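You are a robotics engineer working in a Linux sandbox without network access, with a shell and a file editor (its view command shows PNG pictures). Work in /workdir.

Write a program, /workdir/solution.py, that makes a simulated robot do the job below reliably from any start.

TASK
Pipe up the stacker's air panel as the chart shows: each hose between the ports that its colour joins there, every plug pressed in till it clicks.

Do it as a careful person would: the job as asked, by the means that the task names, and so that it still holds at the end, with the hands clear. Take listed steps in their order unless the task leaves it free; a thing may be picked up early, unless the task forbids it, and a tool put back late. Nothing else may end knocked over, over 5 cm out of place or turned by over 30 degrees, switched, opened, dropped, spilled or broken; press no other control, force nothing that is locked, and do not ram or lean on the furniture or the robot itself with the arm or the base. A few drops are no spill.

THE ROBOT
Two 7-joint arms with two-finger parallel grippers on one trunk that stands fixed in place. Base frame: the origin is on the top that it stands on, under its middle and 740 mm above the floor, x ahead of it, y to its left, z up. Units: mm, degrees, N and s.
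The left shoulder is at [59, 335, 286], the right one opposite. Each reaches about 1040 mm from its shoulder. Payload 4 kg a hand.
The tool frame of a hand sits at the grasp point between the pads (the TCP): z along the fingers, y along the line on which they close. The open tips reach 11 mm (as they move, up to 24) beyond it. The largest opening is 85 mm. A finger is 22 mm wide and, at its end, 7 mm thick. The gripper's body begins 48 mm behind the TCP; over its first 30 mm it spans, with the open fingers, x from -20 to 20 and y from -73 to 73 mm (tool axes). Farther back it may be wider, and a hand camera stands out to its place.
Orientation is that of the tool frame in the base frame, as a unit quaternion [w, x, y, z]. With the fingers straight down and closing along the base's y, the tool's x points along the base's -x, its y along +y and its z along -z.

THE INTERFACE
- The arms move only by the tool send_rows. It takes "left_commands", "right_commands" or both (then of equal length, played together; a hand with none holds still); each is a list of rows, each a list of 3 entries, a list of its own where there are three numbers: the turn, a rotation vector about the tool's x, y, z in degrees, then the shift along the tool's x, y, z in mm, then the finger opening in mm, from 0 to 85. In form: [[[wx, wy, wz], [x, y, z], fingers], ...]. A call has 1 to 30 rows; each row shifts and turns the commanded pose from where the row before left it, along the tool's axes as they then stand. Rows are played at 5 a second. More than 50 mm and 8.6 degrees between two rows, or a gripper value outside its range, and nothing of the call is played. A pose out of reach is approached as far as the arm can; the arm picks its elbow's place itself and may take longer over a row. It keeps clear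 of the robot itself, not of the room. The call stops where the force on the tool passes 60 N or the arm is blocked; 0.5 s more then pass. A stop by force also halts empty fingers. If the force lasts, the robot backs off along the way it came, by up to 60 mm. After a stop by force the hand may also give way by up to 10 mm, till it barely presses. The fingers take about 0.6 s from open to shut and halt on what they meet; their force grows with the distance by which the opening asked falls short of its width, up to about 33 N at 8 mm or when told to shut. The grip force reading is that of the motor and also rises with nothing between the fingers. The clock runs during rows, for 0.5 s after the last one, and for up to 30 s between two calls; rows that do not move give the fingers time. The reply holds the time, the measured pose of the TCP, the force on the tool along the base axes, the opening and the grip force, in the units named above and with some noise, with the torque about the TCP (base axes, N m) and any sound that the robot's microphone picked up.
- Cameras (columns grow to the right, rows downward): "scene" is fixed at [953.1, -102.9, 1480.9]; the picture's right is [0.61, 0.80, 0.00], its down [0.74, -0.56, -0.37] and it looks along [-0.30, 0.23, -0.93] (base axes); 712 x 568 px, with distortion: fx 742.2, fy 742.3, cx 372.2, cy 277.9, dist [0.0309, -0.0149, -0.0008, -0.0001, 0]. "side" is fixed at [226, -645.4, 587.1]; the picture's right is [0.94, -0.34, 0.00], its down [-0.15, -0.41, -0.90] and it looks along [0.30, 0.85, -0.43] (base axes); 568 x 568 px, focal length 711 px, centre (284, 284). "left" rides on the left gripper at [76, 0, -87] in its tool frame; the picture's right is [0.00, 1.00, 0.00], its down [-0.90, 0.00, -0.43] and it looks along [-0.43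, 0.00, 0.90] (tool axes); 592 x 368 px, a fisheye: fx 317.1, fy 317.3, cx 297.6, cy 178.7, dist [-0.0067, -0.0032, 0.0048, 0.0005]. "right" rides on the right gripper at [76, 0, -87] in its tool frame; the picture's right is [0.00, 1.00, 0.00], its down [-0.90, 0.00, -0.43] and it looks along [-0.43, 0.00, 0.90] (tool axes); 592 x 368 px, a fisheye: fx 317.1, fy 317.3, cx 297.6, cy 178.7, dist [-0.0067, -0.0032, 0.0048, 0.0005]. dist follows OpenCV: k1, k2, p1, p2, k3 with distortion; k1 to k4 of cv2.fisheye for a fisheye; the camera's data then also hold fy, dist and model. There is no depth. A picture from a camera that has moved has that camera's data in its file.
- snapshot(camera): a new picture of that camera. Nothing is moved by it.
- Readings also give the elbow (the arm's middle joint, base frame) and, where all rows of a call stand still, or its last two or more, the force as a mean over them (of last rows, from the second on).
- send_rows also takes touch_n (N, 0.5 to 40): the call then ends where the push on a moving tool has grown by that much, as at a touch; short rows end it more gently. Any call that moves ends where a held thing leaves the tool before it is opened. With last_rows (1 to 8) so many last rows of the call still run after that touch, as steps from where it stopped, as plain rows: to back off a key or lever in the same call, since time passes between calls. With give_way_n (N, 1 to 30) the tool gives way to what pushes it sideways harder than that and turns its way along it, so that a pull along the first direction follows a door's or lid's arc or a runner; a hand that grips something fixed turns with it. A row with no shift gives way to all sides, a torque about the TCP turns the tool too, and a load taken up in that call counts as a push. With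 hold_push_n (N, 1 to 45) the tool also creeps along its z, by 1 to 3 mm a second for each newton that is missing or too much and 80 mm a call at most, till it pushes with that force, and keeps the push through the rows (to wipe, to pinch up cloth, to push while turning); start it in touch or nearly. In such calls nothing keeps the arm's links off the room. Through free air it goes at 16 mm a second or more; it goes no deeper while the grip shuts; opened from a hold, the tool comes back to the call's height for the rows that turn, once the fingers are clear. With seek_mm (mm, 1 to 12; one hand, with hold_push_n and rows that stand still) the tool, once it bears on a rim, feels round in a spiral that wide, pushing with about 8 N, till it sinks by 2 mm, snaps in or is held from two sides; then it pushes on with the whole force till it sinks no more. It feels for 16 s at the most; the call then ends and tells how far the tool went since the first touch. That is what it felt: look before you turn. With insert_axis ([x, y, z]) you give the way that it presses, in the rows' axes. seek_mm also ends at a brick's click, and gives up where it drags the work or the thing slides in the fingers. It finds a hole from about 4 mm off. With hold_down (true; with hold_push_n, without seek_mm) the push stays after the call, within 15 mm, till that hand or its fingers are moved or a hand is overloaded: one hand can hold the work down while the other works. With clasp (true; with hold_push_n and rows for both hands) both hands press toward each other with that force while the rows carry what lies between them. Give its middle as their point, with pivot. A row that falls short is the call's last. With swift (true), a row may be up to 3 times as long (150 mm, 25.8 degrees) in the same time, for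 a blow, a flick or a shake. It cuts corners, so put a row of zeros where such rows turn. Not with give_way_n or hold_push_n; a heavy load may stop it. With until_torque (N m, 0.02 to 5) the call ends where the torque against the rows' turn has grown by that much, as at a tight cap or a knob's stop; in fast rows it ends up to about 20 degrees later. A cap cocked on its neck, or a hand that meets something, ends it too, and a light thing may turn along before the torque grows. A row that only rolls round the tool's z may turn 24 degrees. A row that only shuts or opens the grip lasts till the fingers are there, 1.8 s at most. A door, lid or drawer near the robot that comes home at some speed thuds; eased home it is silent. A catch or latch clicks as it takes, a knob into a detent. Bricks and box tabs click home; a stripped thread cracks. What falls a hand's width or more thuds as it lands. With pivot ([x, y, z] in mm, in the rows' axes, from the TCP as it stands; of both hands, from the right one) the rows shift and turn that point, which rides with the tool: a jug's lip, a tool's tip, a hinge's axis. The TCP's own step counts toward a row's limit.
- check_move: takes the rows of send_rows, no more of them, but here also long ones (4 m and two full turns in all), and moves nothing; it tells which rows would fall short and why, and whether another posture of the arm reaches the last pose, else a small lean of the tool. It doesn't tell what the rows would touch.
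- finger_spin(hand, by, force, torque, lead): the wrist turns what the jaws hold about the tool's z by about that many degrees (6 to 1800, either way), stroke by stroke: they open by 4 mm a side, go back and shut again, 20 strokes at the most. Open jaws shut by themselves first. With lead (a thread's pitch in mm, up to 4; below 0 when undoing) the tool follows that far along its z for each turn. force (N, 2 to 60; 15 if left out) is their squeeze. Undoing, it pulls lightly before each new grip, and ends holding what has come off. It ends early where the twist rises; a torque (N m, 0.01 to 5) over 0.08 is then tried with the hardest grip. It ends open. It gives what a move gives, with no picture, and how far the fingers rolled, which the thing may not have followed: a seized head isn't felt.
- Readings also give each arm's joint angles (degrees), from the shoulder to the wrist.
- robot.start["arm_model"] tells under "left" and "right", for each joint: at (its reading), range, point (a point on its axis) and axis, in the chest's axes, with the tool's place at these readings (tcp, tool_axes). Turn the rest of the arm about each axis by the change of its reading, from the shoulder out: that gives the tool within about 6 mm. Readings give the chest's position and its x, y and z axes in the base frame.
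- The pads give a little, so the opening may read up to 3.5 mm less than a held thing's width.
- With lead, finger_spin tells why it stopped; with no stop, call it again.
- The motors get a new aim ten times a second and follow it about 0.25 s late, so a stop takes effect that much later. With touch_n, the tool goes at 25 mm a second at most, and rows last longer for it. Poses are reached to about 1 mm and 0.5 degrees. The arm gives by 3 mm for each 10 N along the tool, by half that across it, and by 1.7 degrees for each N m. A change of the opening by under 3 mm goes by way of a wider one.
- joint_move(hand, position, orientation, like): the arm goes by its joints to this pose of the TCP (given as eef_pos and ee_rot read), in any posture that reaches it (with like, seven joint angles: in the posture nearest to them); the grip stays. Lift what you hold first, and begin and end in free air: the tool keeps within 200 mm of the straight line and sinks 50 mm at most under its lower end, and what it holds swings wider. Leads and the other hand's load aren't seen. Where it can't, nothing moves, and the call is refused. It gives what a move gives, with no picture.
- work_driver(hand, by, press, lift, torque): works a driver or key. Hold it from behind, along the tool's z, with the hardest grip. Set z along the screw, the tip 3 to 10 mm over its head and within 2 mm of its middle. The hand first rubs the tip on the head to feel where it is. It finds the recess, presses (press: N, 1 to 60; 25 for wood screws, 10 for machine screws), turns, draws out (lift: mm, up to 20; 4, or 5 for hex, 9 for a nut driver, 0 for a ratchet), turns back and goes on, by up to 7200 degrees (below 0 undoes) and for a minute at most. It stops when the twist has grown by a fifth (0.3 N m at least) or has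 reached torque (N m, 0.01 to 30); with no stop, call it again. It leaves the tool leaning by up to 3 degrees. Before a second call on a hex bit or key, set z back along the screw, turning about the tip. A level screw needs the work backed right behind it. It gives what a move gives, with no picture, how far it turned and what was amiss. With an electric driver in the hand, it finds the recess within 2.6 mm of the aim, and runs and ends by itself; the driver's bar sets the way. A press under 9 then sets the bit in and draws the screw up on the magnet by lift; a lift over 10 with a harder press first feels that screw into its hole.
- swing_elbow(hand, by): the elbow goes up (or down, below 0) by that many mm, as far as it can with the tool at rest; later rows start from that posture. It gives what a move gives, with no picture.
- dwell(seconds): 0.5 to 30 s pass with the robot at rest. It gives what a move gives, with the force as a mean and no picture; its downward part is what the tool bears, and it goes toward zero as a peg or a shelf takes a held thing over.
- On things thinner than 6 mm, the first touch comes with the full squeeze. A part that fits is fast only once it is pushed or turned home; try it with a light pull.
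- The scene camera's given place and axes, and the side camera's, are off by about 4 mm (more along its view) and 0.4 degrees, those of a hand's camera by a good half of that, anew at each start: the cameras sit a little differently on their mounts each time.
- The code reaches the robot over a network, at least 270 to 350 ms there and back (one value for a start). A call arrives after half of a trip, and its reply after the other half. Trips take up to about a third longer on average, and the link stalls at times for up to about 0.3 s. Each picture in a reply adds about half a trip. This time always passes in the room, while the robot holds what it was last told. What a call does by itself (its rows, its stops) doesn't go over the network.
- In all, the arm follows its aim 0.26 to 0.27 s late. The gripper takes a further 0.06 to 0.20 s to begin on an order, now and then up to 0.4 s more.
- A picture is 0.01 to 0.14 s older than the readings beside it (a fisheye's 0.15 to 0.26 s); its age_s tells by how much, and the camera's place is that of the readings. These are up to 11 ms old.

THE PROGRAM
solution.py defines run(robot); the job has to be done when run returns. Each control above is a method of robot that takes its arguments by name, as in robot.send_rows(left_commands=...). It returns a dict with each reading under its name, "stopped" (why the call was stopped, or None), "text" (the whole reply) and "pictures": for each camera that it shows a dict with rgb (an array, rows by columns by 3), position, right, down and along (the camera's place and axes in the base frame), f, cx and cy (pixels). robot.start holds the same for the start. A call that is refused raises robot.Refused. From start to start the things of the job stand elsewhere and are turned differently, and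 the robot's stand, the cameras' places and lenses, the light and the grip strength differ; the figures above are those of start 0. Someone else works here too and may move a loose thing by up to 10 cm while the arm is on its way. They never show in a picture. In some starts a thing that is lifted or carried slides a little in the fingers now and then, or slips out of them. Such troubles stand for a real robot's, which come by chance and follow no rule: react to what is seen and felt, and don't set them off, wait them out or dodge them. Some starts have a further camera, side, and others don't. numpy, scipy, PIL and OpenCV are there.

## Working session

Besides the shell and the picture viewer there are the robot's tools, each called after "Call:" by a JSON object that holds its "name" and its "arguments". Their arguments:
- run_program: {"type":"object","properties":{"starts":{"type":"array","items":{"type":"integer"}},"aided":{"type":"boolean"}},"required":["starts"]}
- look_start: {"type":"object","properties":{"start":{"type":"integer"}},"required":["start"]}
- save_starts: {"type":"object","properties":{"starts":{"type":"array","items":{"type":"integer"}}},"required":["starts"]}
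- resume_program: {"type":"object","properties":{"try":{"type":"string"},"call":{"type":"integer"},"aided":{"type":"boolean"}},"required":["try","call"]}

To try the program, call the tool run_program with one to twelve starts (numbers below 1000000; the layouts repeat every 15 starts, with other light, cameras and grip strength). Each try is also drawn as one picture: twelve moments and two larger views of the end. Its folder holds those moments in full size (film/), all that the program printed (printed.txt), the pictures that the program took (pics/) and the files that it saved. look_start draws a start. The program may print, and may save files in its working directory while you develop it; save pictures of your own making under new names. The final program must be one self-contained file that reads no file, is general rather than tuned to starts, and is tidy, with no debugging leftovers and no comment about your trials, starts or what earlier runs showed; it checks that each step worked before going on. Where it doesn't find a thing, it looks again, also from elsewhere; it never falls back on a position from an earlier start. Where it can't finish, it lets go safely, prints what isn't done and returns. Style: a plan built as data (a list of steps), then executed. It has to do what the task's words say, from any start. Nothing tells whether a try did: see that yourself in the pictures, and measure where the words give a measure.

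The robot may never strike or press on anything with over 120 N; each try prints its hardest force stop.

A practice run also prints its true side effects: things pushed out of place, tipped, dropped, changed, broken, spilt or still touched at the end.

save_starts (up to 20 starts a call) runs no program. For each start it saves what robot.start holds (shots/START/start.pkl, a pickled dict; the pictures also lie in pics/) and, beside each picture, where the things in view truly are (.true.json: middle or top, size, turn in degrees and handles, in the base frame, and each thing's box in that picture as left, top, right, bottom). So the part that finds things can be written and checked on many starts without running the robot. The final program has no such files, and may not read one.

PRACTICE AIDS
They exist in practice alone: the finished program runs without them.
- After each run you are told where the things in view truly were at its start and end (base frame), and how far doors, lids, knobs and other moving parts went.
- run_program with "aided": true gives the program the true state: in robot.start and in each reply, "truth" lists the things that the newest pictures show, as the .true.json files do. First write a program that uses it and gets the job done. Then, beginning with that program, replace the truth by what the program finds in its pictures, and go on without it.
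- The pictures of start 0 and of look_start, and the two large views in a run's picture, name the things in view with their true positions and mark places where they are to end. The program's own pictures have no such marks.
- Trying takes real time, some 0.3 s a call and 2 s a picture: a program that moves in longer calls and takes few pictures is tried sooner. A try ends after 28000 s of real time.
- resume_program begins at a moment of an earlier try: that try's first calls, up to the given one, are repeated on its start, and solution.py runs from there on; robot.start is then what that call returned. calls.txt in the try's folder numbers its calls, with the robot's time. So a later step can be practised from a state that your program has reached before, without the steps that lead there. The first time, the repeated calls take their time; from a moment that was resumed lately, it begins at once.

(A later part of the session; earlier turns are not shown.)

Call:
{"name": "run_program", "arguments": {"starts": [30,31,32,33,34,35,36,39,40,41,42,43], "aided": true}}

```text
start 30: the program ran to its end; ended at 1676 s after 493 calls; force stops 0; side effects: none; picture: runs/013_start30/film.png
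truly, at the start (base frame, mm): blue air hose middle [358.0, 30.0, 4.0]; blue hose plug middle [466.0, 79.0, 8.0], turned 126.0 degrees; blue hose plug middle [438.0, 117.0, 8.0], turned 126.0 degrees; green air hose middle [306.0, 76.0, 9.0]; green hose plug middle [396.0, 157.0, 8.0], turned 145.0 degrees; green hose plug middle [335.0, 192.0, 9.0], turned 152.0 degrees; yellow air hose middle [275.0, 169.0, 4.0]; yellow hose plug middle [329.0, 275.0, 8.0], turned 166.0 degrees; yellow hose plug middle [278.0, 288.0, 8.0], turned 164.0 degrees; red air hose middle [853.0, 561.0, 4.0]; red hose plug middle [798.0, 456.0, 8.0], turned 141.0 degrees; red hose plug middle [761.0, 486.0, 8.0], turned 141.0 degrees; black air hose middle [778.0, 703.0, 4.0]; black hose plug middle [762.0, 585.0, 8.0], turned 161.0 degrees; black hose plug middle [717.0, 601.0, 8.0], turned 161.0 degrees; hose chart middle [289.0, 521.0, 133.0], turned 47.0 degrees
truly, at the end (base frame, mm): blue air hose middle [535.0, 272.0, 180.0]; blue hose plug middle [502.0, 235.0, 73.0], turned -32.0 degrees; blue hose plug middle [558.0, 290.0, 59.0], turned 28.0 degrees; green air hose middle [542.0, 376.0, 174.0]; green hose plug middle [470.0, 414.0, 69.0], turned -60.0 degrees; green hose plug middle [590.0, 323.0, 59.0], turned 8.0 degrees; yellow air hose middle [507.0, 403.0, 110.0]; yellow hose plug middle [406.0, 351.0, 69.0], turned -8.0 degrees; yellow hose plug middle [622.0, 354.0, 59.0], turned -4.0 degrees; red air hose middle [613.0, 445.0, 173.0]; red hose plug middle [583.0, 527.0, 69.0], turned 14.0 degrees; red hose plug middle [654.0, 387.0, 59.0], turned -34.0 degrees; black air hose middle [572.0, 443.0, 160.0]; black hose plug middle [573.0, 432.0, 32.0], turned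 111.0 degrees; black hose plug middle [519.0, 464.0, 69.0], turned 95.0 degrees; hose chart middle [289.0, 521.0, 133.0], turned 47.0 degrees
#62 fit the black hose: no black plug can be taken as it lies
#150 fit the black hose: no free way for the left arm
#225 fit the black hose: no loose black plug can be made out
#436 fit the black hose: no loose black plug can be made out
#485 fit the black hose: no loose black plug can be made out
#493 Not done: fit the black hose
real 3308 s, cpu 509 s

start 31: the program ran to its end; ended at 1568 s after 484 calls; force stops 0; side effects: none; picture: runs/013_start31/film.png
truly, at the start (base frame, mm): blue air hose middle [340.0, 28.0, 4.0]; blue hose plug middle [452.0, 66.0, 8.0], turned 120.0 degrees; blue hose plug middle [428.0, 108.0, 8.0], turned 120.0 degrees; green air hose middle [292.0, 136.0, 4.0]; green hose plug middle [397.0, 190.0, 8.0], turned 129.0 degrees; green hose plug middle [366.0, 228.0, 8.0], turned 129.0 degrees; yellow air hose middle [258.0, 269.0, 4.0]; yellow hose plug middle [293.0, 382.0, 8.0], turned 174.0 degrees; yellow hose plug middle [246.0, 387.0, 8.0], turned 174.0 degrees; red air hose middle [942.0, 511.0, 4.0]; red hose plug middle [857.0, 429.0, 8.0], turned 122.0 degrees; red hose plug middle [831.0, 470.0, 8.0], turned 122.0 degrees; black air hose middle [773.0, 706.0, 4.0]; black hose plug middle [712.0, 605.0, 8.0], turned 137.0 degrees; black hose plug middle [677.0, 637.0, 8.0], turned 138.0 degrees; hose chart middle [430.0, 646.0, 133.0], turned 46.0 degrees
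truly, at the end (base frame, mm): blue air hose middle [533.0, 273.0, 181.0]; blue hose plug middle [502.0, 234.0, 73.0], turned -18.0 degrees; blue hose plug middle [558.0, 291.0, 60.0], turned 25.0 degrees; green air hose middle [535.0, 376.0, 175.0]; green hose plug middle [470.0, 414.0, 70.0], turned 8.0 degrees; green hose plug middle [589.0, 323.0, 60.0], turned 15.0 degrees; yellow air hose middle [516.0, 352.0, 168.0]; yellow hose plug middle [406.0, 351.0, 69.0], turned -4.0 degrees; yellow hose plug middle [622.0, 354.0, 59.0], turned 28.0 degrees; red air hose middle [622.0, 450.0, 174.0]; red hose plug middle [583.0, 528.0, 70.0], turned -12.0 degrees; red hose plug middle [654.0, 386.0, 59.0], turned -6.0 degrees; black air hose middle [607.0, 426.0, 171.0]; black hose plug middle [685.0, 418.0, 59.0], turned 90.0 degrees; black hose plug middle [519.0, 464.0, 70.0], turned 114.0 degrees; hose chart middle [430.0, 646.0, 133.0], turned 46.0 degrees
#121 fit the red hose: the red plug isn't in DOWN
#232 fit the black hose: the black plug isn't where it was
#256 fit the black hose: no loose black plug can be made out
#484 All hoses are in.
real 3205 s, cpu 393 s

start 32: the program ran to its end; ended at 977 s after 330 calls; force stops 0; side effects: none; picture: runs/013_start32/film.png
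truly, at the start (base frame, mm): blue air hose middle [387.0, 98.0, 4.0]; blue hose plug middle [385.0, 217.0, 8.0], turned -167.0 degrees; blue hose plug middle [338.0, 206.0, 8.0], turned -167.0 degrees; green air hose middle [220.0, 138.0, 4.0]; green hose plug middle [278.0, 241.0, 8.0], turned 163.0 degrees; green hose plug middle [232.0, 256.0, 8.0], turned 163.0 degrees; yellow air hose middle [100.0, 115.0, 4.0]; yellow hose plug middle [135.0, 229.0, 8.0], turned 175.0 degrees; yellow hose plug middle [87.0, 233.0, 8.0], turned 175.0 degrees; red air hose middle [271.0, 857.0, 4.0]; red hose plug middle [317.0, 748.0, 8.0], turned -169.0 degrees; red hose plug middle [269.0, 738.0, 8.0], turned -169.0 degrees; black air hose middle [120.0, 868.0, 4.0]; black hose plug middle [166.0, 760.0, 8.0], turned -168.0 degrees; black hose plug middle [119.0, 750.0, 8.0], turned -168.0 degrees; decaf pod middle [260.0, -200.0, 22.0], turned 103.0 degrees
truly, at the end (base frame, mm): blue air hose middle [283.0, 420.0, 180.0]; blue hose plug middle [290.0, 370.0, 73.0], turned 33.0 degrees; blue hose plug middle [290.0, 450.0, 59.0], turned 79.0 degrees; green air hose middle [218.0, 484.0, 175.0]; green hose plug middle [290.0, 495.0, 59.0], turned -164.0 degrees; green hose plug middle [140.0, 475.0, 69.0], turned 167.0 degrees; yellow air hose middle [202.0, 475.0, 163.0]; yellow hose plug middle [141.0, 385.0, 69.0], turned 76.0 degrees; yellow hose plug middle [290.0, 540.0, 59.0], turned 149.0 degrees; red air hose middle [222.0, 603.0, 163.0]; red hose plug middle [290.0, 585.0, 59.0], turned -112.0 degrees; red hose plug middle [140.0, 635.0, 69.0], turned -20.0 degrees; black air hose middle [219.0, 576.0, 171.0]; black hose plug middle [140.0, 545.0, 69.0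], turned 16.0 degrees; black hose plug middle [290.0, 630.0, 59.0], turned -77.0 degrees; teal taster box front wall middle [385.0, -530.0, 2.0], turned to 0.0 degrees (shut 90.0, open 0.0)
truly, parts that move: teal taster box front wall turns from 90 (shut) to 0 (open) degrees: 0 at the start, 0 to 0 on the way, 0 at the end
#279 fit the red hose: no loose red plug can be made out
#330 All hoses are in.
real 2187 s, cpu 259 s

start 33: the program ran to its end; ended at 1371 s after 429 calls; force stops 0; side effects: none; picture: runs/013_start33/film.png
truly, at the start (base frame, mm): blue air hose middle [338.0, 191.0, 4.0]; blue hose plug middle [418.0, 274.0, 8.0], turned 142.0 degrees; blue hose plug middle [380.0, 304.0, 8.0], turned 142.0 degrees; green air hose middle [243.0, 114.0, 4.0]; green hose plug middle [301.0, 216.0, 8.0], turned 162.0 degrees; green hose plug middle [256.0, 231.0, 8.0], turned 162.0 degrees; yellow air hose middle [86.0, 153.0, 4.0]; yellow hose plug middle [168.0, 239.0, 8.0], turned 148.0 degrees; yellow hose plug middle [127.0, 264.0, 8.0], turned 148.0 degrees; red air hose middle [430.0, 872.0, 4.0]; red hose plug middle [420.0, 754.0, 8.0], turned 164.0 degrees; red hose plug middle [374.0, 768.0, 8.0], turned 164.0 degrees; black air hose middle [124.0, 895.0, 4.0]; black hose plug middle [177.0, 790.0, 8.0], turned -165.0 degrees; black hose plug middle [131.0, 777.0, 8.0], turned -165.0 degrees; hose chart middle [-56.0, 621.0, 133.0], turned 86.0 degrees
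truly, at the end (base frame, mm): blue air hose middle [280.0, 410.0, 181.0]; blue hose plug middle [290.0, 370.0, 73.0], turned 29.0 degrees; blue hose plug middle [290.0, 450.0, 60.0], turned 78.0 degrees; green air hose middle [218.0, 482.0, 175.0]; green hose plug middle [290.0, 495.0, 59.0], turned -156.0 degrees; green hose plug middle [140.0, 475.0, 69.0], turned 174.0 degrees; yellow air hose middle [198.0, 474.0, 161.0]; yellow hose plug middle [141.0, 385.0, 69.0], turned 75.0 degrees; yellow hose plug middle [289.0, 539.0, 59.0], turned 151.0 degrees; red air hose middle [208.0, 601.0, 170.0]; red hose plug middle [140.0, 635.0, 69.0], turned -28.0 degrees; red hose plug middle [290.0, 585.0, 59.0], turned -163.0 degrees; black air hose middle [199.0, 616.0, 151.0]; black hose plug middle [109.0, 613.0, 30.0], turned -14.0 degrees; black hose plug middle [290.0, 630.0, 60.0], turned -41.0 degrees; teal taster box front wall middle [385.0, -530.0, 2.0], turned to 0.0 degrees (shut 90.0, open 0.0)
truly, parts that move: teal taster box front wall turns from 90 (shut) to 0 (open) degrees: 0 at the start, 0 to 0 on the way, 0 at the end; teal taster box right front ear turns from 90 (shut) to 0 (open) degrees: -0 at the start, -0 to -0 on the way, -0 at the end; stapler arm turns from 0 (shut) to 9 (open) degrees: -0 at the start, -0 to -0 on the way, -0 at the end
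#250 fit the black hose: the black plug isn't where it was
#273 fit the black hose: the fingers met something on their way to the black plug
#302 fit the black hose: no loose black plug can be made out
#393 fit the black hose: no loose black plug can be made out
#422 fit the black hose: no loose black plug can be made out
#429 Not done: fit the black hose
real 2937 s, cpu 419 s

start 34: the program ran to its end; ended at 1744 s after 510 calls; force stops 0; side effects: none; picture: runs/013_start34/film.png
truly, at the start (base frame, mm): blue air hose middle [435.0, 1.0, 4.0]; blue hose plug middle [542.0, 51.0, 8.0], turned 127.0 degrees; blue hose plug middle [513.0, 90.0, 8.0], turned 127.0 degrees; green air hose middle [326.0, 112.0, 4.0]; green hose plug middle [437.0, 152.0, 8.0], turned 122.0 degrees; green hose plug middle [411.0, 193.0, 8.0], turned 122.0 degrees; yellow air hose middle [233.0, 208.0, 4.0]; yellow hose plug middle [344.0, 247.0, 8.0], turned 121.0 degrees; yellow hose plug middle [320.0, 288.0, 8.0], turned 121.0 degrees; red air hose middle [889.0, 554.0, 7.0]; red hose plug middle [811.0, 467.0, 8.0], turned -32.0 degrees; red hose plug middle [836.0, 450.0, 8.0], turned -39.0 degrees; black air hose middle [706.0, 660.0, 7.0]; black hose plug middle [758.0, 561.0, 8.0], turned 34.0 degrees; black hose plug middle [710.0, 546.0, 9.0], turned -4.0 degrees; hose chart middle [447.0, 603.0, 133.0], turned 39.0 degrees
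truly, at the end (base frame, mm): blue air hose middle [575.0, 230.0, 180.0]; blue hose plug middle [594.0, 255.0, 59.0], turned -79.0 degrees; blue hose plug middle [537.0, 198.0, 73.0], turned -120.0 degrees; green air hose middle [576.0, 336.0, 175.0]; green hose plug middle [506.0, 379.0, 69.0], turned -87.0 degrees; green hose plug middle [625.0, 287.0, 59.0], turned 9.0 degrees; yellow air hose middle [552.0, 323.0, 169.0]; yellow hose plug middle [442.0, 316.0, 69.0], turned -9.0 degrees; yellow hose plug middle [657.0, 319.0, 60.0], turned -20.0 degrees; red air hose middle [624.0, 448.0, 116.0]; red hose plug middle [619.0, 492.0, 69.0], turned 131.0 degrees; red hose plug middle [688.0, 351.0, 59.0], turned 38.0 degrees; black air hose middle [704.0, 428.0, 157.0]; black hose plug middle [712.0, 424.0, 31.0], turned -84.0 degrees; black hose plug middle [720.0, 382.0, 59.0], turned -82.0 degrees; hose chart middle [447.0, 603.0, 133.0], turned 39.0 degrees
truly, parts that move: stapler arm turns from 0 (shut) to 9 (open) degrees: -0 at the start, -0 to -0 on the way, -0 at the end
#79 fit the black hose: no loose black plug can be made out
#190 fit the black hose: the black plug isn't where it was
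#228 fit the black hose: no loose black plug can be made out
#417 fit the black hose: the fingers closed to 0 mm, not on the black plug
#463 fit the black hose: no loose black plug can be made out
#504 fit the black hose: no loose black plug can be made out
#510 Not done: fit the black hose
real 3422 s, cpu 493 s

start 35: the program ran to its end; ended at 1622 s after 472 calls; force stops 0; side effects: none; picture: runs/013_start35/film.png
truly, at the start (base frame, mm): blue air hose middle [369.0, 13.0, 6.0]; blue hose plug middle [488.0, 15.0, 8.0], turned 103.0 degrees; blue hose plug middle [472.0, 75.0, 8.0], turned 109.0 degrees; green air hose middle [351.0, 29.0, 10.0]; green hose plug middle [413.0, 124.0, 8.0], turned -39.0 degrees; green hose plug middle [383.0, 136.0, 9.0], turned -10.0 degrees; yellow air hose middle [260.0, 173.0, 4.0]; yellow hose plug middle [363.0, 231.0, 8.0], turned 131.0 degrees; yellow hose plug middle [332.0, 267.0, 8.0], turned 131.0 degrees; red air hose middle [923.0, 550.0, 4.0]; red hose plug middle [845.0, 461.0, 8.0], turned 127.0 degrees; red hose plug middle [816.0, 499.0, 8.0], turned 128.0 degrees; black air hose middle [842.0, 623.0, 4.0]; black hose plug middle [779.0, 523.0, 8.0], turned 136.0 degrees; black hose plug middle [744.0, 556.0, 8.0], turned 136.0 degrees; hose chart middle [349.0, 615.0, 133.0], turned 48.0 degrees
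truly, at the end (base frame, mm): blue air hose middle [569.0, 246.0, 173.0]; blue hose plug middle [594.0, 255.0, 59.0], turned 145.0 degrees; blue hose plug middle [537.0, 199.0, 73.0], turned -144.0 degrees; green air hose middle [564.0, 334.0, 173.0]; green hose plug middle [505.0, 379.0, 69.0], turned 57.0 degrees; green hose plug middle [625.0, 287.0, 59.0], turned 175.0 degrees; yellow air hose middle [552.0, 324.0, 168.0]; yellow hose plug middle [442.0, 316.0, 69.0], turned -17.0 degrees; yellow hose plug middle [657.0, 319.0, 59.0], turned -11.0 degrees; red air hose middle [662.0, 425.0, 175.0]; red hose plug middle [689.0, 351.0, 60.0], turned 129.0 degrees; red hose plug middle [619.0, 492.0, 69.0], turned 122.0 degrees; black air hose middle [641.0, 399.0, 172.0]; black hose plug middle [555.0, 428.0, 69.0], turned -77.0 degrees; black hose plug middle [721.0, 383.0, 59.0], turned -74.0 degrees; hose chart middle [347.0, 618.0, 133.0], turned 49.0 degrees
truly, parts that move: stapler arm turns from 0 (shut) to 9 (open) degrees: -0 at the start, -0 to -0 on the way, -0 at the end
#145 fit the red hose: the fingers met something on their way to the red plug
#156 fit the red hose: the fingers met something on their way to the red plug
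#291 fit the green hose: the fingers met something on their way to the green plug
#362 fit the blue hose: the fingers met something on their way to the blue plug
#372 fit the blue hose: the fingers met something on their way to the blue plug
#382 fit the blue hose: the fingers met something on their way to the blue plug
#389 fit the blue hose: the fingers met something on their way to the blue plug
#397 fit the blue hose: the fingers met something on their way to the blue plug
#440 fit the blue hose: the blue plug isn't where it was
#472 All hoses are in.
real 3293 s, cpu 535 s

start 36: the program ran to its end; ended at 992 s after 309 calls; force stops 0; side effects: none; picture: runs/013_start36/film.png
truly, at the start (base frame, mm): blue air hose middle [418.0, 4.0, 4.0]; blue hose plug middle [526.0, 51.0, 8.0], turned 125.0 degrees; blue hose plug middle [499.0, 90.0, 8.0], turned 125.0 degrees; green air hose middle [328.0, 28.0, 4.0]; green hose plug middle [421.0, 100.0, 8.0], turned 139.0 degrees; green hose plug middle [385.0, 131.0, 8.0], turned 139.0 degrees; yellow air hose middle [306.0, 148.0, 4.0]; yellow hose plug middle [397.0, 224.0, 8.0], turned 142.0 degrees; yellow hose plug middle [359.0, 254.0, 8.0], turned 142.0 degrees; red air hose middle [887.0, 544.0, 4.0]; red hose plug middle [806.0, 457.0, 8.0], turned 125.0 degrees; red hose plug middle [778.0, 496.0, 8.0], turned 125.0 degrees; black air hose middle [810.0, 649.0, 4.0]; black hose plug middle [750.0, 548.0, 8.0], turned 138.0 degrees; black hose plug middle [714.0, 580.0, 8.0], turned 138.0 degrees; hose chart middle [464.0, 619.0, 133.0], turned 42.0 degrees
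truly, at the end (base frame, mm): blue air hose middle [573.0, 232.0, 181.0]; blue hose plug middle [594.0, 255.0, 59.0], turned -70.0 degrees; blue hose plug middle [537.0, 199.0, 73.0], turned -115.0 degrees; green air hose middle [576.0, 337.0, 175.0]; green hose plug middle [506.0, 379.0, 70.0], turned -83.0 degrees; green hose plug middle [625.0, 287.0, 60.0], turned 12.0 degrees; yellow air hose middle [553.0, 323.0, 168.0]; yellow hose plug middle [442.0, 316.0, 70.0], turned -16.0 degrees; yellow hose plug middle [657.0, 319.0, 59.0], turned -13.0 degrees; red air hose middle [654.0, 418.0, 174.0]; red hose plug middle [689.0, 351.0, 59.0], turned 131.0 degrees; red hose plug middle [618.0, 492.0, 69.0], turned 167.0 degrees; black air hose middle [639.0, 397.0, 171.0]; black hose plug middle [721.0, 382.0, 59.0], turned 76.0 degrees; black hose plug middle [554.0, 428.0, 69.0], turned -177.0 degrees; hose chart middle [464.0, 619.0, 133.0], turned 42.0 degrees
#132 fit the black hose: the black plug isn't where it was
#309 All hoses are in.
real 2191 s, cpu 260 s

start 39: the program ran to its end; ended at 790 s after 271 calls; force stops 0; side effects: none; picture: runs/013_start39/film.png
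truly, at the start (base frame, mm): blue air hose middle [371.0, 131.0, 4.0]; blue hose plug middle [372.0, 250.0, 8.0], turned -169.0 degrees; blue hose plug middle [325.0, 241.0, 8.0], turned -169.0 degrees; green air hose middle [227.0, 134.0, 4.0]; green hose plug middle [255.0, 249.0, 8.0], turned 178.0 degrees; green hose plug middle [208.0, 250.0, 8.0], turned 178.0 degrees; yellow air hose middle [99.0, 125.0, 4.0]; yellow hose plug middle [102.0, 243.0, 8.0], turned -170.0 degrees; yellow hose plug middle [55.0, 235.0, 8.0], turned -170.0 degrees; red air hose middle [361.0, 865.0, 4.0]; red hose plug middle [308.0, 759.0, 8.0], turned 142.0 degrees; red hose plug middle [270.0, 789.0, 8.0], turned 142.0 degrees; black air hose middle [63.0, 865.0, 4.0]; black hose plug middle [126.0, 765.0, 8.0], turned -159.0 degrees; black hose plug middle [81.0, 748.0, 8.0], turned -159.0 degrees; decaf pod middle [260.0, -200.0, 22.0], turned 103.0 degrees
truly, at the end (base frame, mm): blue air hose middle [286.0, 420.0, 180.0]; blue hose plug middle [290.0, 370.0, 73.0], turned 37.0 degrees; blue hose plug middle [290.0, 450.0, 59.0], turned 69.0 degrees; green air hose middle [218.0, 483.0, 175.0]; green hose plug middle [290.0, 495.0, 59.0], turned -166.0 degrees; green hose plug middle [140.0, 475.0, 69.0], turned 158.0 degrees; yellow air hose middle [202.0, 472.0, 162.0]; yellow hose plug middle [141.0, 385.0, 69.0], turned 79.0 degrees; yellow hose plug middle [290.0, 539.0, 59.0], turned 174.0 degrees; red air hose middle [217.0, 600.0, 174.0]; red hose plug middle [140.0, 635.0, 69.0], turned 28.0 degrees; red hose plug middle [290.0, 585.0, 59.0], turned -18.0 degrees; black air hose middle [218.0, 578.0, 172.0]; black hose plug middle [140.0, 546.0, 69.0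], turned 20.0 degrees; black hose plug middle [290.0, 630.0, 60.0], turned -77.0 degrees; teal taster box front wall middle [385.0, -530.0, 2.0], turned to 0.0 degrees (shut 90.0, open 0.0)
truly, parts that move: teal taster box front wall turns from 90 (shut) to 0 (open) degrees: 0 at the start, 0 to 0 on the way, 0 at the end
#271 All hoses are in.
real 1958 s, cpu 179 s

start 40: the program ran to its end; ended at 1882 s after 590 calls; force stops 0; side effects: none; picture: runs/013_start40/film.png
truly, at the start (base frame, mm): blue air hose middle [503.0, -75.0, 3.0]; blue hose plug middle [543.0, 37.0, 8.0], turned 172.0 degrees; blue hose plug middle [495.0, 43.0, 8.0], turned 172.0 degrees; green air hose middle [341.0, 86.0, 4.0]; green hose plug middle [448.0, 137.0, 8.0], turned 127.0 degrees; green hose plug middle [419.0, 175.0, 8.0], turned 127.0 degrees; yellow air hose middle [253.0, 214.0, 4.0]; yellow hose plug middle [327.0, 307.0, 8.0], turned 154.0 degrees; yellow hose plug middle [284.0, 328.0, 8.0], turned 153.0 degrees; red air hose middle [854.0, 577.0, 4.0]; red hose plug middle [847.0, 459.0, 8.0], turned 165.0 degrees; red hose plug middle [800.0, 472.0, 8.0], turned 165.0 degrees; black air hose middle [756.0, 694.0, 4.0]; black hose plug middle [734.0, 578.0, 8.0], turned 158.0 degrees; black hose plug middle [690.0, 596.0, 8.0], turned 158.0 degrees; hose chart middle [393.0, 594.0, 133.0], turned 51.0 degrees
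truly, at the end (base frame, mm): blue air hose middle [574.0, 235.0, 179.0]; blue hose plug middle [594.0, 256.0, 59.0], turned -56.0 degrees; blue hose plug middle [537.0, 199.0, 73.0], turned -55.0 degrees; green air hose middle [594.0, 329.0, 153.0]; green hose plug middle [645.0, 335.0, 52.0], turned 3.0 degrees; green hose plug middle [626.0, 287.0, 59.0], turned 13.0 degrees; yellow air hose middle [552.0, 335.0, 167.0]; yellow hose plug middle [442.0, 316.0, 69.0], turned -26.0 degrees; yellow hose plug middle [656.0, 320.0, 59.0], turned -19.0 degrees; red air hose middle [659.0, 420.0, 175.0]; red hose plug middle [689.0, 351.0, 59.0], turned 118.0 degrees; red hose plug middle [618.0, 492.0, 69.0], turned 145.0 degrees; black air hose middle [650.0, 428.0, 167.0]; black hose plug middle [720.0, 383.0, 59.0], turned 153.0 degrees; black hose plug middle [555.0, 428.0, 69.0], turned -100.0 degrees; hose chart middle [393.0, 594.0, 133.0], turned 51.0 degrees
#317 fit the green hose: the green plug isn't where it was
#350 fit the green hose: no loose green plug can be made out
#414 fit the blue hose: the blue plug isn't in AIR
#477 fit the green hose: the fingers met something on their way to the green plug
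#534 fit the green hose: no loose green plug can be made out
#583 fit the green hose: no loose green plug can be made out
#590 Not done: fit the green hose
real 3511 s, cpu 546 s

start 41: the program ran to its end; ended at 1596 s after 492 calls; force stops 0; side effects: none; picture: runs/013_start41/film.png
truly, at the start (base frame, mm): blue air hose middle [379.0, 30.0, 4.0]; blue hose plug middle [496.0, 43.0, 8.0], turned 108.0 degrees; blue hose plug middle [482.0, 89.0, 8.0], turned 108.0 degrees; green air hose middle [327.0, 54.0, 8.0]; green hose plug middle [416.0, 120.0, 10.0], turned -60.0 degrees; green hose plug middle [400.0, 143.0, 8.0], turned -34.0 degrees; yellow air hose middle [269.0, 177.0, 4.0]; yellow hose plug middle [339.0, 272.0, 8.0], turned 154.0 degrees; yellow hose plug middle [297.0, 293.0, 8.0], turned 156.0 degrees; red air hose middle [841.0, 650.0, 4.0]; red hose plug middle [837.0, 531.0, 8.0], turned 166.0 degrees; red hose plug middle [791.0, 543.0, 8.0], turned 167.0 degrees; black air hose middle [727.0, 713.0, 4.0]; black hose plug middle [652.0, 621.0, 8.0], turned 129.0 degrees; black hose plug middle [622.0, 658.0, 8.0], turned 129.0 degrees; hose chart middle [258.0, 553.0, 133.0], turned 46.0 degrees
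truly, at the end (base frame, mm): blue air hose middle [535.0, 271.0, 181.0]; blue hose plug middle [502.0, 234.0, 74.0], turned -20.0 degrees; blue hose plug middle [558.0, 290.0, 60.0], turned 24.0 degrees; green air hose middle [549.0, 376.0, 169.0]; green hose plug middle [590.0, 322.0, 59.0], turned 159.0 degrees; green hose plug middle [470.0, 414.0, 69.0], turned -6.0 degrees; yellow air hose middle [517.0, 348.0, 168.0]; yellow hose plug middle [406.0, 350.0, 69.0], turned 10.0 degrees; yellow hose plug middle [622.0, 354.0, 59.0], turned -46.0 degrees; red air hose middle [623.0, 455.0, 175.0]; red hose plug middle [583.0, 527.0, 69.0], turned -98.0 degrees; red hose plug middle [654.0, 386.0, 60.0], turned -23.0 degrees; black air hose middle [620.0, 357.0, 152.0]; black hose plug middle [539.0, 346.0, 30.0], turned 45.0 degrees; black hose plug middle [685.0, 417.0, 61.0], turned 75.0 degrees; hose chart middle [258.0, 553.0, 133.0], turned 46.0 degrees
#116 fit the black hose: no loose black plug can be made out
#269 fit the green hose: the fingers met something on their way to the green plug
#430 fit the black hose: no loose black plug can be made out
#485 fit the black hose: no loose black plug can be made out
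#492 Not done: fit the black hose
real 3304 s, cpu 468 s

start 42: the program ran to its end; ended at 1491 s after 471 calls; force stops 0; side effects: none; picture: runs/013_start42/film.png
truly, at the start (base frame, mm): blue air hose middle [420.0, -17.0, 4.0]; blue hose plug middle [510.0, 59.0, 8.0], turned 142.0 degrees; blue hose plug middle [473.0, 89.0, 8.0], turned 141.0 degrees; green air hose middle [376.0, 71.0, 4.0]; green hose plug middle [457.0, 156.0, 8.0], turned 148.0 degrees; green hose plug middle [416.0, 182.0, 8.0], turned 148.0 degrees; yellow air hose middle [223.0, 198.0, 4.0]; yellow hose plug middle [306.0, 283.0, 8.0], turned 147.0 degrees; yellow hose plug middle [266.0, 309.0, 8.0], turned 147.0 degrees; red air hose middle [916.0, 582.0, 4.0]; red hose plug middle [876.0, 471.0, 8.0], turned 149.0 degrees; red hose plug middle [835.0, 496.0, 8.0], turned 149.0 degrees; black air hose middle [802.0, 643.0, 4.0]; black hose plug middle [713.0, 565.0, 8.0], turned 119.0 degrees; black hose plug middle [690.0, 606.0, 8.0], turned 120.0 degrees; hose chart middle [378.0, 582.0, 133.0], turned 46.0 degrees
truly, at the end (base frame, mm): blue air hose middle [574.0, 232.0, 180.0]; blue hose plug middle [594.0, 255.0, 59.0], turned -76.0 degrees; blue hose plug middle [537.0, 199.0, 73.0], turned -120.0 degrees; green air hose middle [581.0, 346.0, 171.0]; green hose plug middle [505.0, 379.0, 69.0], turned -21.0 degrees; green hose plug middle [625.0, 287.0, 59.0], turned 11.0 degrees; yellow air hose middle [547.0, 318.0, 169.0]; yellow hose plug middle [442.0, 315.0, 70.0], turned 7.0 degrees; yellow hose plug middle [657.0, 319.0, 61.0], turned -54.0 degrees; red air hose middle [653.0, 415.0, 173.0]; red hose plug middle [689.0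, 351.0, 59.0], turned 92.0 degrees; red hose plug middle [619.0, 492.0, 69.0], turned 84.0 degrees; black air hose middle [642.0, 408.0, 173.0]; black hose plug middle [720.0, 383.0, 59.0], turned 105.0 degrees; black hose plug middle [555.0, 429.0, 69.0], turned -170.0 degrees; hose chart middle [378.0, 582.0, 133.0], turned 46.0 degrees
#357 fit the green hose: carrying the green plug failed: stopped in row 11 (left hand): the force on the tool changed by as much as was asked; the commanded pose now lies on the row's line, as far along as the tool got
#471 All hoses are in.
real 3129 s, cpu 400 s

start 43: the program ran to its end; ended at 828 s after 293 calls; force stops 0; side effects: none; picture: runs/013_start43/film.png
truly, at the start (base frame, mm): blue air hose middle [342.0, 108.0, 4.0]; blue hose plug middle [397.0, 213.0, 8.0], turned 164.0 degrees; blue hose plug middle [351.0, 226.0, 8.0], turned 164.0 degrees; green air hose middle [268.0, 147.0, 4.0]; green hose plug middle [301.0, 260.0, 8.0], turned 175.0 degrees; green hose plug middle [254.0, 264.0, 8.0], turned 175.0 degrees; yellow air hose middle [190.0, 122.0, 4.0]; yellow hose plug middle [212.0, 239.0, 8.0], turned -179.0 degrees; yellow hose plug middle [164.0, 238.0, 8.0], turned -179.0 degrees; red air hose middle [395.0, 870.0, 4.0]; red hose plug middle [393.0, 752.0, 8.0], turned 167.0 degrees; red hose plug middle [346.0, 762.0, 8.0], turned 167.0 degrees; black air hose middle [255.0, 861.0, 4.0]; black hose plug middle [239.0, 743.0, 8.0], turned 160.0 degrees; black hose plug middle [193.0, 759.0, 8.0], turned 160.0 degrees; hose chart middle [-86.0, 629.0, 133.0], turned 95.0 degrees
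truly, at the end (base frame, mm): blue air hose middle [285.0, 420.0, 180.0]; blue hose plug middle [290.0, 370.0, 73.0], turned 27.0 degrees; blue hose plug middle [290.0, 450.0, 59.0], turned 73.0 degrees; green air hose middle [218.0, 485.0, 175.0]; green hose plug middle [290.0, 495.0, 59.0], turned -170.0 degrees; green hose plug middle [140.0, 475.0, 69.0], turned 146.0 degrees; yellow air hose middle [200.0, 475.0, 161.0]; yellow hose plug middle [140.0, 385.0, 69.0], turned 85.0 degrees; yellow hose plug middle [290.0, 540.0, 59.0], turned 163.0 degrees; red air hose middle [217.0, 598.0, 174.0]; red hose plug middle [140.0, 635.0, 69.0], turned 45.0 degrees; red hose plug middle [290.0, 585.0, 60.0], turned -4.0 degrees; black air hose middle [219.0, 575.0, 170.0]; black hose plug middle [140.0, 545.0, 69.0], turned 20.0 degrees; black hose plug middle [290.0, 630.0, 59.0], turned -80.0 degrees; teal taster box front wall middle [385.0, -530.0, 2.0], turned to 0.0 degrees (shut 90.0, open 0.0)
truly, parts that move: teal taster box front wall turns from 90 (shut) to 0 (open) degrees: 0 at the start, 0 to 0 on the way, 0 at the end
#293 All hoses are in.
real 1956 s, cpu 214 s
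```

```bash
cd /workdir/dev; cp -r src src_013; python3 ops.py 013_start{30,31,32,33,34,35,36,40,41,42} | cut -c1-230
```

```text
===== 013_start30
survey [622.8 353.3 0. ] 45.20409487745085 [-0.7 0
order [('black', 1), ('red', 2), ('black', 2), ('yellow', 2), ('green', 2), ('blue', 2)] {'black': ('D', 'red')}
 firNone
#17 sta black c20 t-30 [245, 107, 8]   firNone
#32 sta black c17 t-15 [198, 232, 8]   firNone
#47 sta black c15 t-15 [174, 197, 8]   firNone !!#62 no black plug can be taken as it lies firNone
#64 sta red c12 t-30 [200, -54, 8]  
#79 fir red c24 t35   -> DOWN from 60 bend -102 turn(DOWN 60,b-101,fin2) S
#112 sec red c4 t55 [157, 105, 27] f-135 -> C from 180 S firNone
#135 sta black c33 t-15 [189, 212, 8]   firNone
#149 sta black c36 t-15 [201, 228, 8]   !!#150 no free way for the left arm firNone
#153 sta black c37 t-15 [201, 228, 8]  
#166 fir black c32 t55   -> UP from 150 bend -102 turn(UP 150,b-102,fin19) S !!#225 no loose black plug can be made out
#228 fir yellow c8 t55   -> IN from -150 bend 102 turn(IN -145,b99,fin1) turn(IN -145,b97,fin2) S
#260 sec yellow c2 t55 [-102, 103, 34] f-150 -> B from -150 S
#280 fir green c36 t55   -> A from -120 bend -102 turn(A -125,b-100,fin27) turn(A -130,b-95,fin27) turn(A -135,b-89,fin28) S
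#318 sec green c55 t65 [-86, 54, 34] f-165 -> OUT from 135 S
#342 fir blue c8 t55   -> AIR from -165 bend 102 turn(AIR -165,b108,fin1) S
#371 sec blue c3 t55 [-125, -65, 27] f-150 -> P from -105 S !!#436 no loose black plug can be made out !!#485 no loose black plug can be made out !!#493 fit the black hose
===== 013_start31
survey [622.4 354. 0. ] 45.22515726780292 [ 0.1 0.
order [('black', 1), ('red', 2), ('black', 2), ('green', 2), ('yellow', 2), ('blue', 2)] {'black': ('D', 'red')}
survey [622.6 354.3 0. ] 45.24887332263789 [ 0.2 4
 firNone
#14 sta black c18 t-15 [244, 112, 8]   firNone
#30 sta black c16 t15 [244, 187, 8]  
#43 fir black c14 t35   -> D from 135 bend -102 turn(D 135,b-114,fin6) S firNone
#76 sta red c21 t-45 [221, -116, 8]  
#93 fir red c22 t35   -> DOWN from -120 bend -102 turn(DOWN -120,b-124,fin22) !!#121 the red plug isn't in DOWN firNone
#128 sta red c40 t-15 [81, 182, 14]   firNone
#144 sta red c17 t-45 [-176, -79, 8]  
#161 fir red c19 t45   -> DOWN from -120 bend -102 turn(DOWN 45,b-109,fin7) turn(DOWN 45,b-117,fin4) S
#199 sec red c13 t55 [130, 51, 34] f150 -> C from 135 S
#223 sec black c14 t55 [142, 15, 34] f75 -> UP from -150 !!#232 the black plug isn't where it was !!#256 no loose black plug can be made out
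#258 fir green c14 t55   -> A from -135 bend -102 turn(A -115,b-113,fin2) turn(A -115,b-113,fin1) S
#287 sec green c2 t55 [-90, 52, 35] f-150 -> OUT from -150 S
#304 fir yellowR c25 t55   -> IN from -150 bend 102 turn(IN -145,b97,fin17) turn(IN -145,b97,fin17) S
#352 sec yellow c25 t45 [-110, 106, 36] f-150 -> B from -120 S
#376 fir blue c7 t55   -> AIR from -150 bend 102 turn(AIR -150,b102,fin1) S
#406 sec blue c3 t55 [-124, -51, 35] f-150 -> P from -105 S
#462 sec black c21 t65 [139, 12, 34] f92 -> UP from 120 S !!#484 !! All hoses are in.
===== 013_start32
survey [290.4 541.4 0. ] 90.08829769150431 [-1.3 -
order [('green', 2), ('yellow', 2), ('blue', 2), ('black', 2), ('red', 2)] {}

#17 fir green c9 t55   -> OUT from -15 bend -102 turn(OUT -15,b-99,fin1) S
#45 sec green c2 t55 [-92, 81, 35] f-75 -> A from -45 S firNone
#65 sta yellow c15 t55 [-313, 156, 8]  
#77 fir yellow c14 t55   -> B from -30 bend -102 turn(B -30,b-99,fin7) S
#104 sec yellow c21 t45 [-42, -65, 26] f-15 -> IN from -90 S
#124 fir blue c8 t45   -> AIR from -150 bend 102 turn(AIR -150,b105,fin1) S
#150 sec blue c4 t55 [-119, -53, 35] f-135 -> P from -90 S
#171 fir black c21 t35   -> D from -90 bend 102 turn(D -75,b98,fin4) turn(D -75,b98,fin4) S
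#204 sec black c6 t55 [162, 27, 27] f-75 -> UP from 15 S
#227 fir red c19 t35   -> DOWN from 30 bend -102 turn(C -110,b-156,fin25) turn(C -110,b-156,fin25) S !!#279 no loose red plug can be made out secNone
#292 shi red c36 t35 [21, 48, 35]  
#308 sec red c14 t55 [99, -17, 62] f-62 -> DOWN from 45 S !!#330 !! All hoses are in.
===== 013_start33
survey [290.2 539.2 0. ] 90.03527000832818 [-0.7 1
order [('green', 2), ('yellow', 2), ('blue', 2), ('black', 2), ('red', 2)] {}
survey [290.4 539.4 0. ] 90.1167188508022 [-2.8 -0

#13 fir green c8 t55   -> OUT from -15 bend -102 turn(OUT -15,b-99,fin1) S
#42 sec green c2 t55 [-89, 90, 34] f-75 -> A from -45 S firNone
#62 sta yellowR c17 t15 [-303, 124, 8]  
#83 fir yellow c16 t55   -> B from -30 bend -102 turn(B -30,b-100,fin7) S
#112 sec yellow c21 t45 [-48, -64, 26] f-15 -> IN from -90 S
#132 fir blue c9 t55   -> AIR from -150 bend 102 turn(AIR -150,b102,fin1) S
#162 sec blue c2 t55 [-132, -41, 34] f-137 -> P from -90 S firNone
#181 sta black c4 t-15 [251, 114, 8]  
#193 fir black c19 t45   -> D from -75 bend 102 turn(D -45,b105,fin1) turn(D -45,b105,fin1) S
#248 sec black c4 t55 [129, 161, 33] f42 -> UP from 30 !!#250 the black plug isn't where it was
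#267 sec black c10 t45 [128, 161, 32] f13 -> UP from 30 !!#273 the fingers met something on their way to the !!#302 no loose black plug can be made out firNone
#304 sta red c80 t15 [230, -84, 8]  
#317 fir red c85 t55   -> C from -165 bend 102 turn(C -165,b101,fin27) S
#351 sec red c24 t65 [80, -70, 27] f-90 -> DOWN from 45 S !!#393 no loose black plug can be made out !!#422 no loose black plug can be made out !!#429 fit the black hose
===== 013_start34
survey [657.2 318.1 0. ] 45.04365655309699 [-2.1 -
order [('black', 1), ('red', 2), ('black', 2), ('yellow', 2), ('green', 2), ('blue', 2)] {'black': ('D', 'red')}
survey [657.6 318.1 0. ] 45.06618595710718 [-1. -1
 firNone
#15 sta black c32 t-15 [200, 124, 9]  
#31 fir black c16 t35   -> D from 135 bend -102 turn(D 135,b-102,fin7) S !!#79 no loose black plug can be made out firNone
#85 sta red c95 t-15 [215, -4, 8]   firNone
#107 sta red c53 t15 [-245, 46, 12]  
#120 fir red c50 t55   -> DOWN from 120 bend 102 turn(DOWN 120,b102,fin44) S
#152 sec red c60 t45 [-7, 216, 13] f171 -> C from 180 S
#184 sec black c15 t55 [133, 37, 30] f60 -> UP from 120 !!#190 the black plug isn't where it was !!#228 no loose black plug can be made out
#230 fir yellowR c12 t55   -> IN from -150 bend 102 turn(IN -145,b97,fin3) turn(IN -145,b99,fin3) S
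#269 sec yellow c4 t55 [-96, 93, 34] f-150 -> B from -165 S
#292 fir green c18 t55   -> A from -120 bend -102 turn(A -120,b-114,fin9) S
#319 sec green c15 t65 [-85, 57, 34] f-165 -> OUT from 105 S
#347 fir blue c9 t55   -> P from 150 bend 102 turn(P 150,b97,fin1) S
#375 sec blue c3 t55 [-116, -68, 26] f-150 -> AIR from 165 S
#411 sec black c18 t65 [128, 36, 34] f45 -> UP from 105 !!#417 the fingers closed to 0 mm, not on the black  !!#463 no loose black plug can be made out !!#504 no loose black plug can be made out !!#510 fit the black hose
===== 013_start35
survey [657.9 319.8 0. ] 45.20598623168639 [ 0.5 -
order [('black', 1), ('red', 2), ('black', 2), ('yellow', 2), ('green', 2), ('blue', 2)] {'black': ('D', 'red')}
survey [657.5 319.6 0. ] 45.042275552292814 [-0.7 
 firNone
#15 sta black c17 t-15 [232, 105, 8]   firNone
#31 sta black c11 t-15 [227, 230, 8]  
#49 fir black c10 t45   -> D from 120 bend -102 turn(D 120,b-102,fin6) S firNone
#76 sta red c36 t-30 [242, 13, 8]   firNone
#90 sta red c19 t15 [-23, 223, 8]  
#105 fir red c21 t35   -> DOWN from 120 bend 102 turn(DOWN 165,b120,fin16) turn(DOWN 165,b123,fin17) S
#139 sec red c14 t45 [106, 87, 34] f-165 -> C from 165 !!#145 the fingers met something on their way to the
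#150 sec red c19 t45 [106, 87, 34] f-165 -> C from 165 !!#156 the fingers met something on their way to the
#163 sec red c24 t55 [107, 87, 34] f-165 -> C from 165
#163 shi red c18 t35 [107, 87, 34]  
#182 sec red c5 t55 [85, 99, 34] f-178 -> C from 180 S
#204 sec black c32 t45 [128, 58, 32] f60 -> UP from 60 S
#227 fir yellowR c10 t55   -> IN from -150 bend 102 turn(IN -150,b106,fin1) S
#265 sec yellow c2 t55 [-107, 100, 35] f-150 -> B from -150 S
#287 fir green c18 t55   -> A from -120 bend -102 !!#291 the fingers met something on their way to the
#297 fir green c22 t35   -> A from -135 bend -102 turn(A -150,b106,fin35) turn(A -150,b106,fin35) S
#329 sec green c45 t75 [5, -49, 34] f-150 -> OUT from 75 S
#357 fir blueR c19 t35   -> P from -165 bend -102 !!#362 the fingers met something on their way to the
#368 fir blueR c18 t45   -> AIR from -150 bend 102 !!#372 the fingers met something on their way to the
#377 fir blueR c24 t55   -> P from 150 bend 102
#377 sta blue c10 t-30 [-337, 29, 10]   !!#382 the fingers met something on their way to the
#385 fir blueR c21 t55   -> AIR from -150 bend 102
#385 sta blue c9 t-30 [-364, 26, 8]   !!#389 the fingers met something on their way to the
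#392 fir blueR c19 t35   -> AIR from -150 bend 102 !!#397 the fingers met something on their way to the
#402 fir blueR c22 t55   -> AIR from -150 bend 102 turn(P -160,b-97,fin4) turn(P -160,b-97,fin3) S
#435 sec blue c3 t55 [-111, 65, 36] f-165 -> AIR from -120 !!#440 the blue plug isn't where it was
#448 sec blue c4 t55 [-98, 47, 34] f-180 -> AIR from -120 S !!#472 !! All hoses are in.
===== 013_start36
survey [656.9 319.5 0. ] 44.82668526078423 [-0. 0.
order [('black', 1), ('red', 2), ('black', 2), ('yellow', 2), ('green', 2), ('blue', 2)] {'black': ('D', 'red')}
 firNone
#13 sta black c28 t-15 [229, 97, 8]  
#28 fir black c12 t45   -> D from 120 bend -102 turn(D 120,b-99,fin6) S firNone
#56 sta red c40 t-15 [212, 23, 8]  
#71 fir red c12 t55   -> DOWN from -165 bend 102 turn(DOWN -160,b88,fin4) turn(DOWN -155,b82,fin3) turn(DOWN -150,b77,fin3) S
#109 sec red c10 t55 [128, 82, 33] f-180 -> C from 150 S
#127 sec black c13 t55 [160, 28, 24] f90 -> UP from -165 !!#132 the black plug isn't where it was
#137 sec black c12 t55 [134, 31, 34] f75 -> UP from -180 S
#160 fir yellow c8 t55   -> IN from -150 bend 102 turn(IN -150,b102,fin2) S
#186 sec yellow c2 t55 [-108, 102, 34] f-150 -> B from -150 S
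#206 fir green c16 t55   -> A from -120 bend -102 turn(A -125,b-100,fin6) turn(A -125,b-97,fin7) S
#235 sec green c14 t65 [-92, 52, 34] f-165 -> OUT from 105 S
#258 fir blue c8 t55   -> P from 150 bend 102 turn(P 150,b102,fin2) S
#287 sec blue c3 t55 [-112, -72, 26] f-150 -> AIR from 165 S !!#309 !! All hoses are in.
===== 013_start40
survey [655.8 319.2 0. ] 45.126309546688915 [ 1.3 
order [('black', 1), ('red', 2), ('black', 2), ('yellow', 2), ('green', 2), ('blue', 2)] {'black': ('D', 'red')}
survey [656.2 318.6 0. ] 45.116671419956326 [ 0.2 
 firNone
#13 sta black c15 t-15 [221, 173, 8]  
#29 fir black c12 t45   -> D from 120 bend -102 turn(D -155,b171,fin6) turn(D -155,b178,fin6) S firNone
#88 sta red c46 t-45 [234, -34, 9]  
#106 fir red c23 t45   -> DOWN from -165 bend 102 turn(DOWN -155,b82,fin3) turn(DOWN -145,b71,fin3) turn(DOWN -145,b71,fin3) S
#146 sec red c12 t55 [128, 89, 34] f-165 -> C from 165 S
#177 sec black c19 t55 [129, 10, 34] f75 -> UP from -165 S
#202 fir yellowR c10 t55   -> IN from -150 bend 102 turn(IN -170,b125,fin1) turn(IN -165,b120,fin1) turn(IN -165,b122,fin2) S
#252 sec yellow c3 t55 [-103, 102, 33] f-150 -> B from -150 S
#275 fir green c15 t55   -> A from -120 bend -102 turn(A -125,b-102,fin4) turn(A -125,b-102,fin4) S secNone
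#313 shi green c56 t55 [3, 21, 56]   !!#317 the green plug isn't where it was !!#350 no loose green plug can be made out
#352 fir blueR c54 t55   -> P from 165 bend 102 turn(P 170,b84,fin2) turn(P 175,b79,fin2) turn(P 180,b74,fin2) S
#391 sec blue c10 t65 [-92, -74, 26] f-135 -> AIR from 165 !!#414 the blue plug isn't in AIR
#417 sec blue c3 t45 [-146, -2, 70] f-170 -> AIR from 180 S secNone
#473 shi green c104 t35 [3, 22, 55]   !!#477 the fingers met something on their way to the !!#534 no loose green plug can be made out !!#583 no loose green plug can be made out !!#590 fit the green hose
===== 013_start41
survey [621.6 352.8 0. ] 44.95498378866386 [-0.5 1
order [('black', 2), ('red', 2), ('yellow', 2), ('green', 2), ('blue', 2)] {}
 firNone
#19 sta black c6 t-15 [217, 214, 8]  
#34 fir black c12 t45   -> D from 120 bend 102 turn(D 125,b102,fin5) turn(D 125,b102,fin5) S !!#116 no loose black plug can be made out firNone
#121 sta red c73 t-15 [255, 15, 8]   firNone
#136 sta red c49 t35 [190, 193, 8]  
#151 fir red c49 t55   -> DOWN from 120 bend 102 turn(DOWN 120,b97,fin44) S
#186 sec red c49 t55 [35, 109, 34] f105 -> C from -180 S
#208 fir yellow c9 t55   -> IN from -150 bend 102 turn(IN -145,b98,fin3) turn(IN -140,b92,fin3) turn(IN -135,b88,fin3) S
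#245 sec yellow c5 t55 [-99, 110, 34] f-105 -> B from -165 S
#265 fir green c21 t55   -> A from -135 bend -102 !!#269 the fingers met something on their way to the
#275 fir green c22 t35   -> A from -135 bend -102 turn(OUT 30,b111,fin17) turn(OUT 30,b114,fin19) S
#317 sec green c43 t65 [-119, 191, 34] f30 -> A from -165 S
#343 fir blue c7 t55   -> AIR from -150 bend 102 turn(AIR -150,b91,fin1) S
#373 sec blue c3 t55 [-129, -67, 26] f-150 -> P from -105 S !!#430 no loose black plug can be made out !!#485 no loose black plug can be made out !!#492 fit the black hose
===== 013_start42
survey [657.8 319.8 0. ] 44.97470193738475 [-1.8 -
order [('black', 1), ('red', 2), ('black', 2), ('yellow', 2), ('green', 2), ('blue', 2)] {'black': ('D', 'red')}
survey [657.4 319.6 0. ] 44.91627673441593 [ 5.3 -
 firNone
#15 sta black c18 t-30 [215, 134, 8]  
#31 fir black c12 t55   -> D from 120 bend -102 turn(D 140,b-127,fin6) turn(D 140,b-127,fin6) S firNone
#67 sta red c37 t-60 [265, -48, 8]   firNone
#89 sta red c20 t-15 [-153, -73, 8]  
#102 fir red c11 t55   -> DOWN from 120 bend 102 turn(DOWN 125,b98,fin5) turn(DOWN 130,b94,fin4) turn(DOWN 135,b89,fin4) S
#145 sec red c10 t45 [51, 90, 34] f120 -> C from 120 S
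#178 sec black c19 t45 [146, 64, 33] f88 -> UP from -165 S
#202 fir yellowR c10 t55   -> IN from -150 bend 102 turn(IN -170,b124,fin1) turn(IN -170,b125,fin1) S
#247 sec yellow c4 t55 [-90, 109, 32] f-105 -> B from -135 S
#270 fir green c15 t55   -> A from -120 bend -102 turn(A -120,b-102,fin5) S secNone
#314 shi green c43 t55 [-7, 33, 54]  
#347 sec green c30 t45 [-66, 37, 32] f-168 -> OUT from 60 !!#357 carrying the green plug failed: stopped in ro POP#358
#368 sec green c21 t45 [-68, 40, 31] f-164 -> OUT from -165 S
#389 fir blue c9 t55   -> P from 150 bend 102 turn(P 150,b101,fin1) S
#418 sec blue c4 t55 [-109, -66, 26] f-150 -> AIR from 165 S
#449 sec yellow c4 t55 [-2, 213, 20] f45 -> IN from 60 S !!#471 !! All hoses are in.
```

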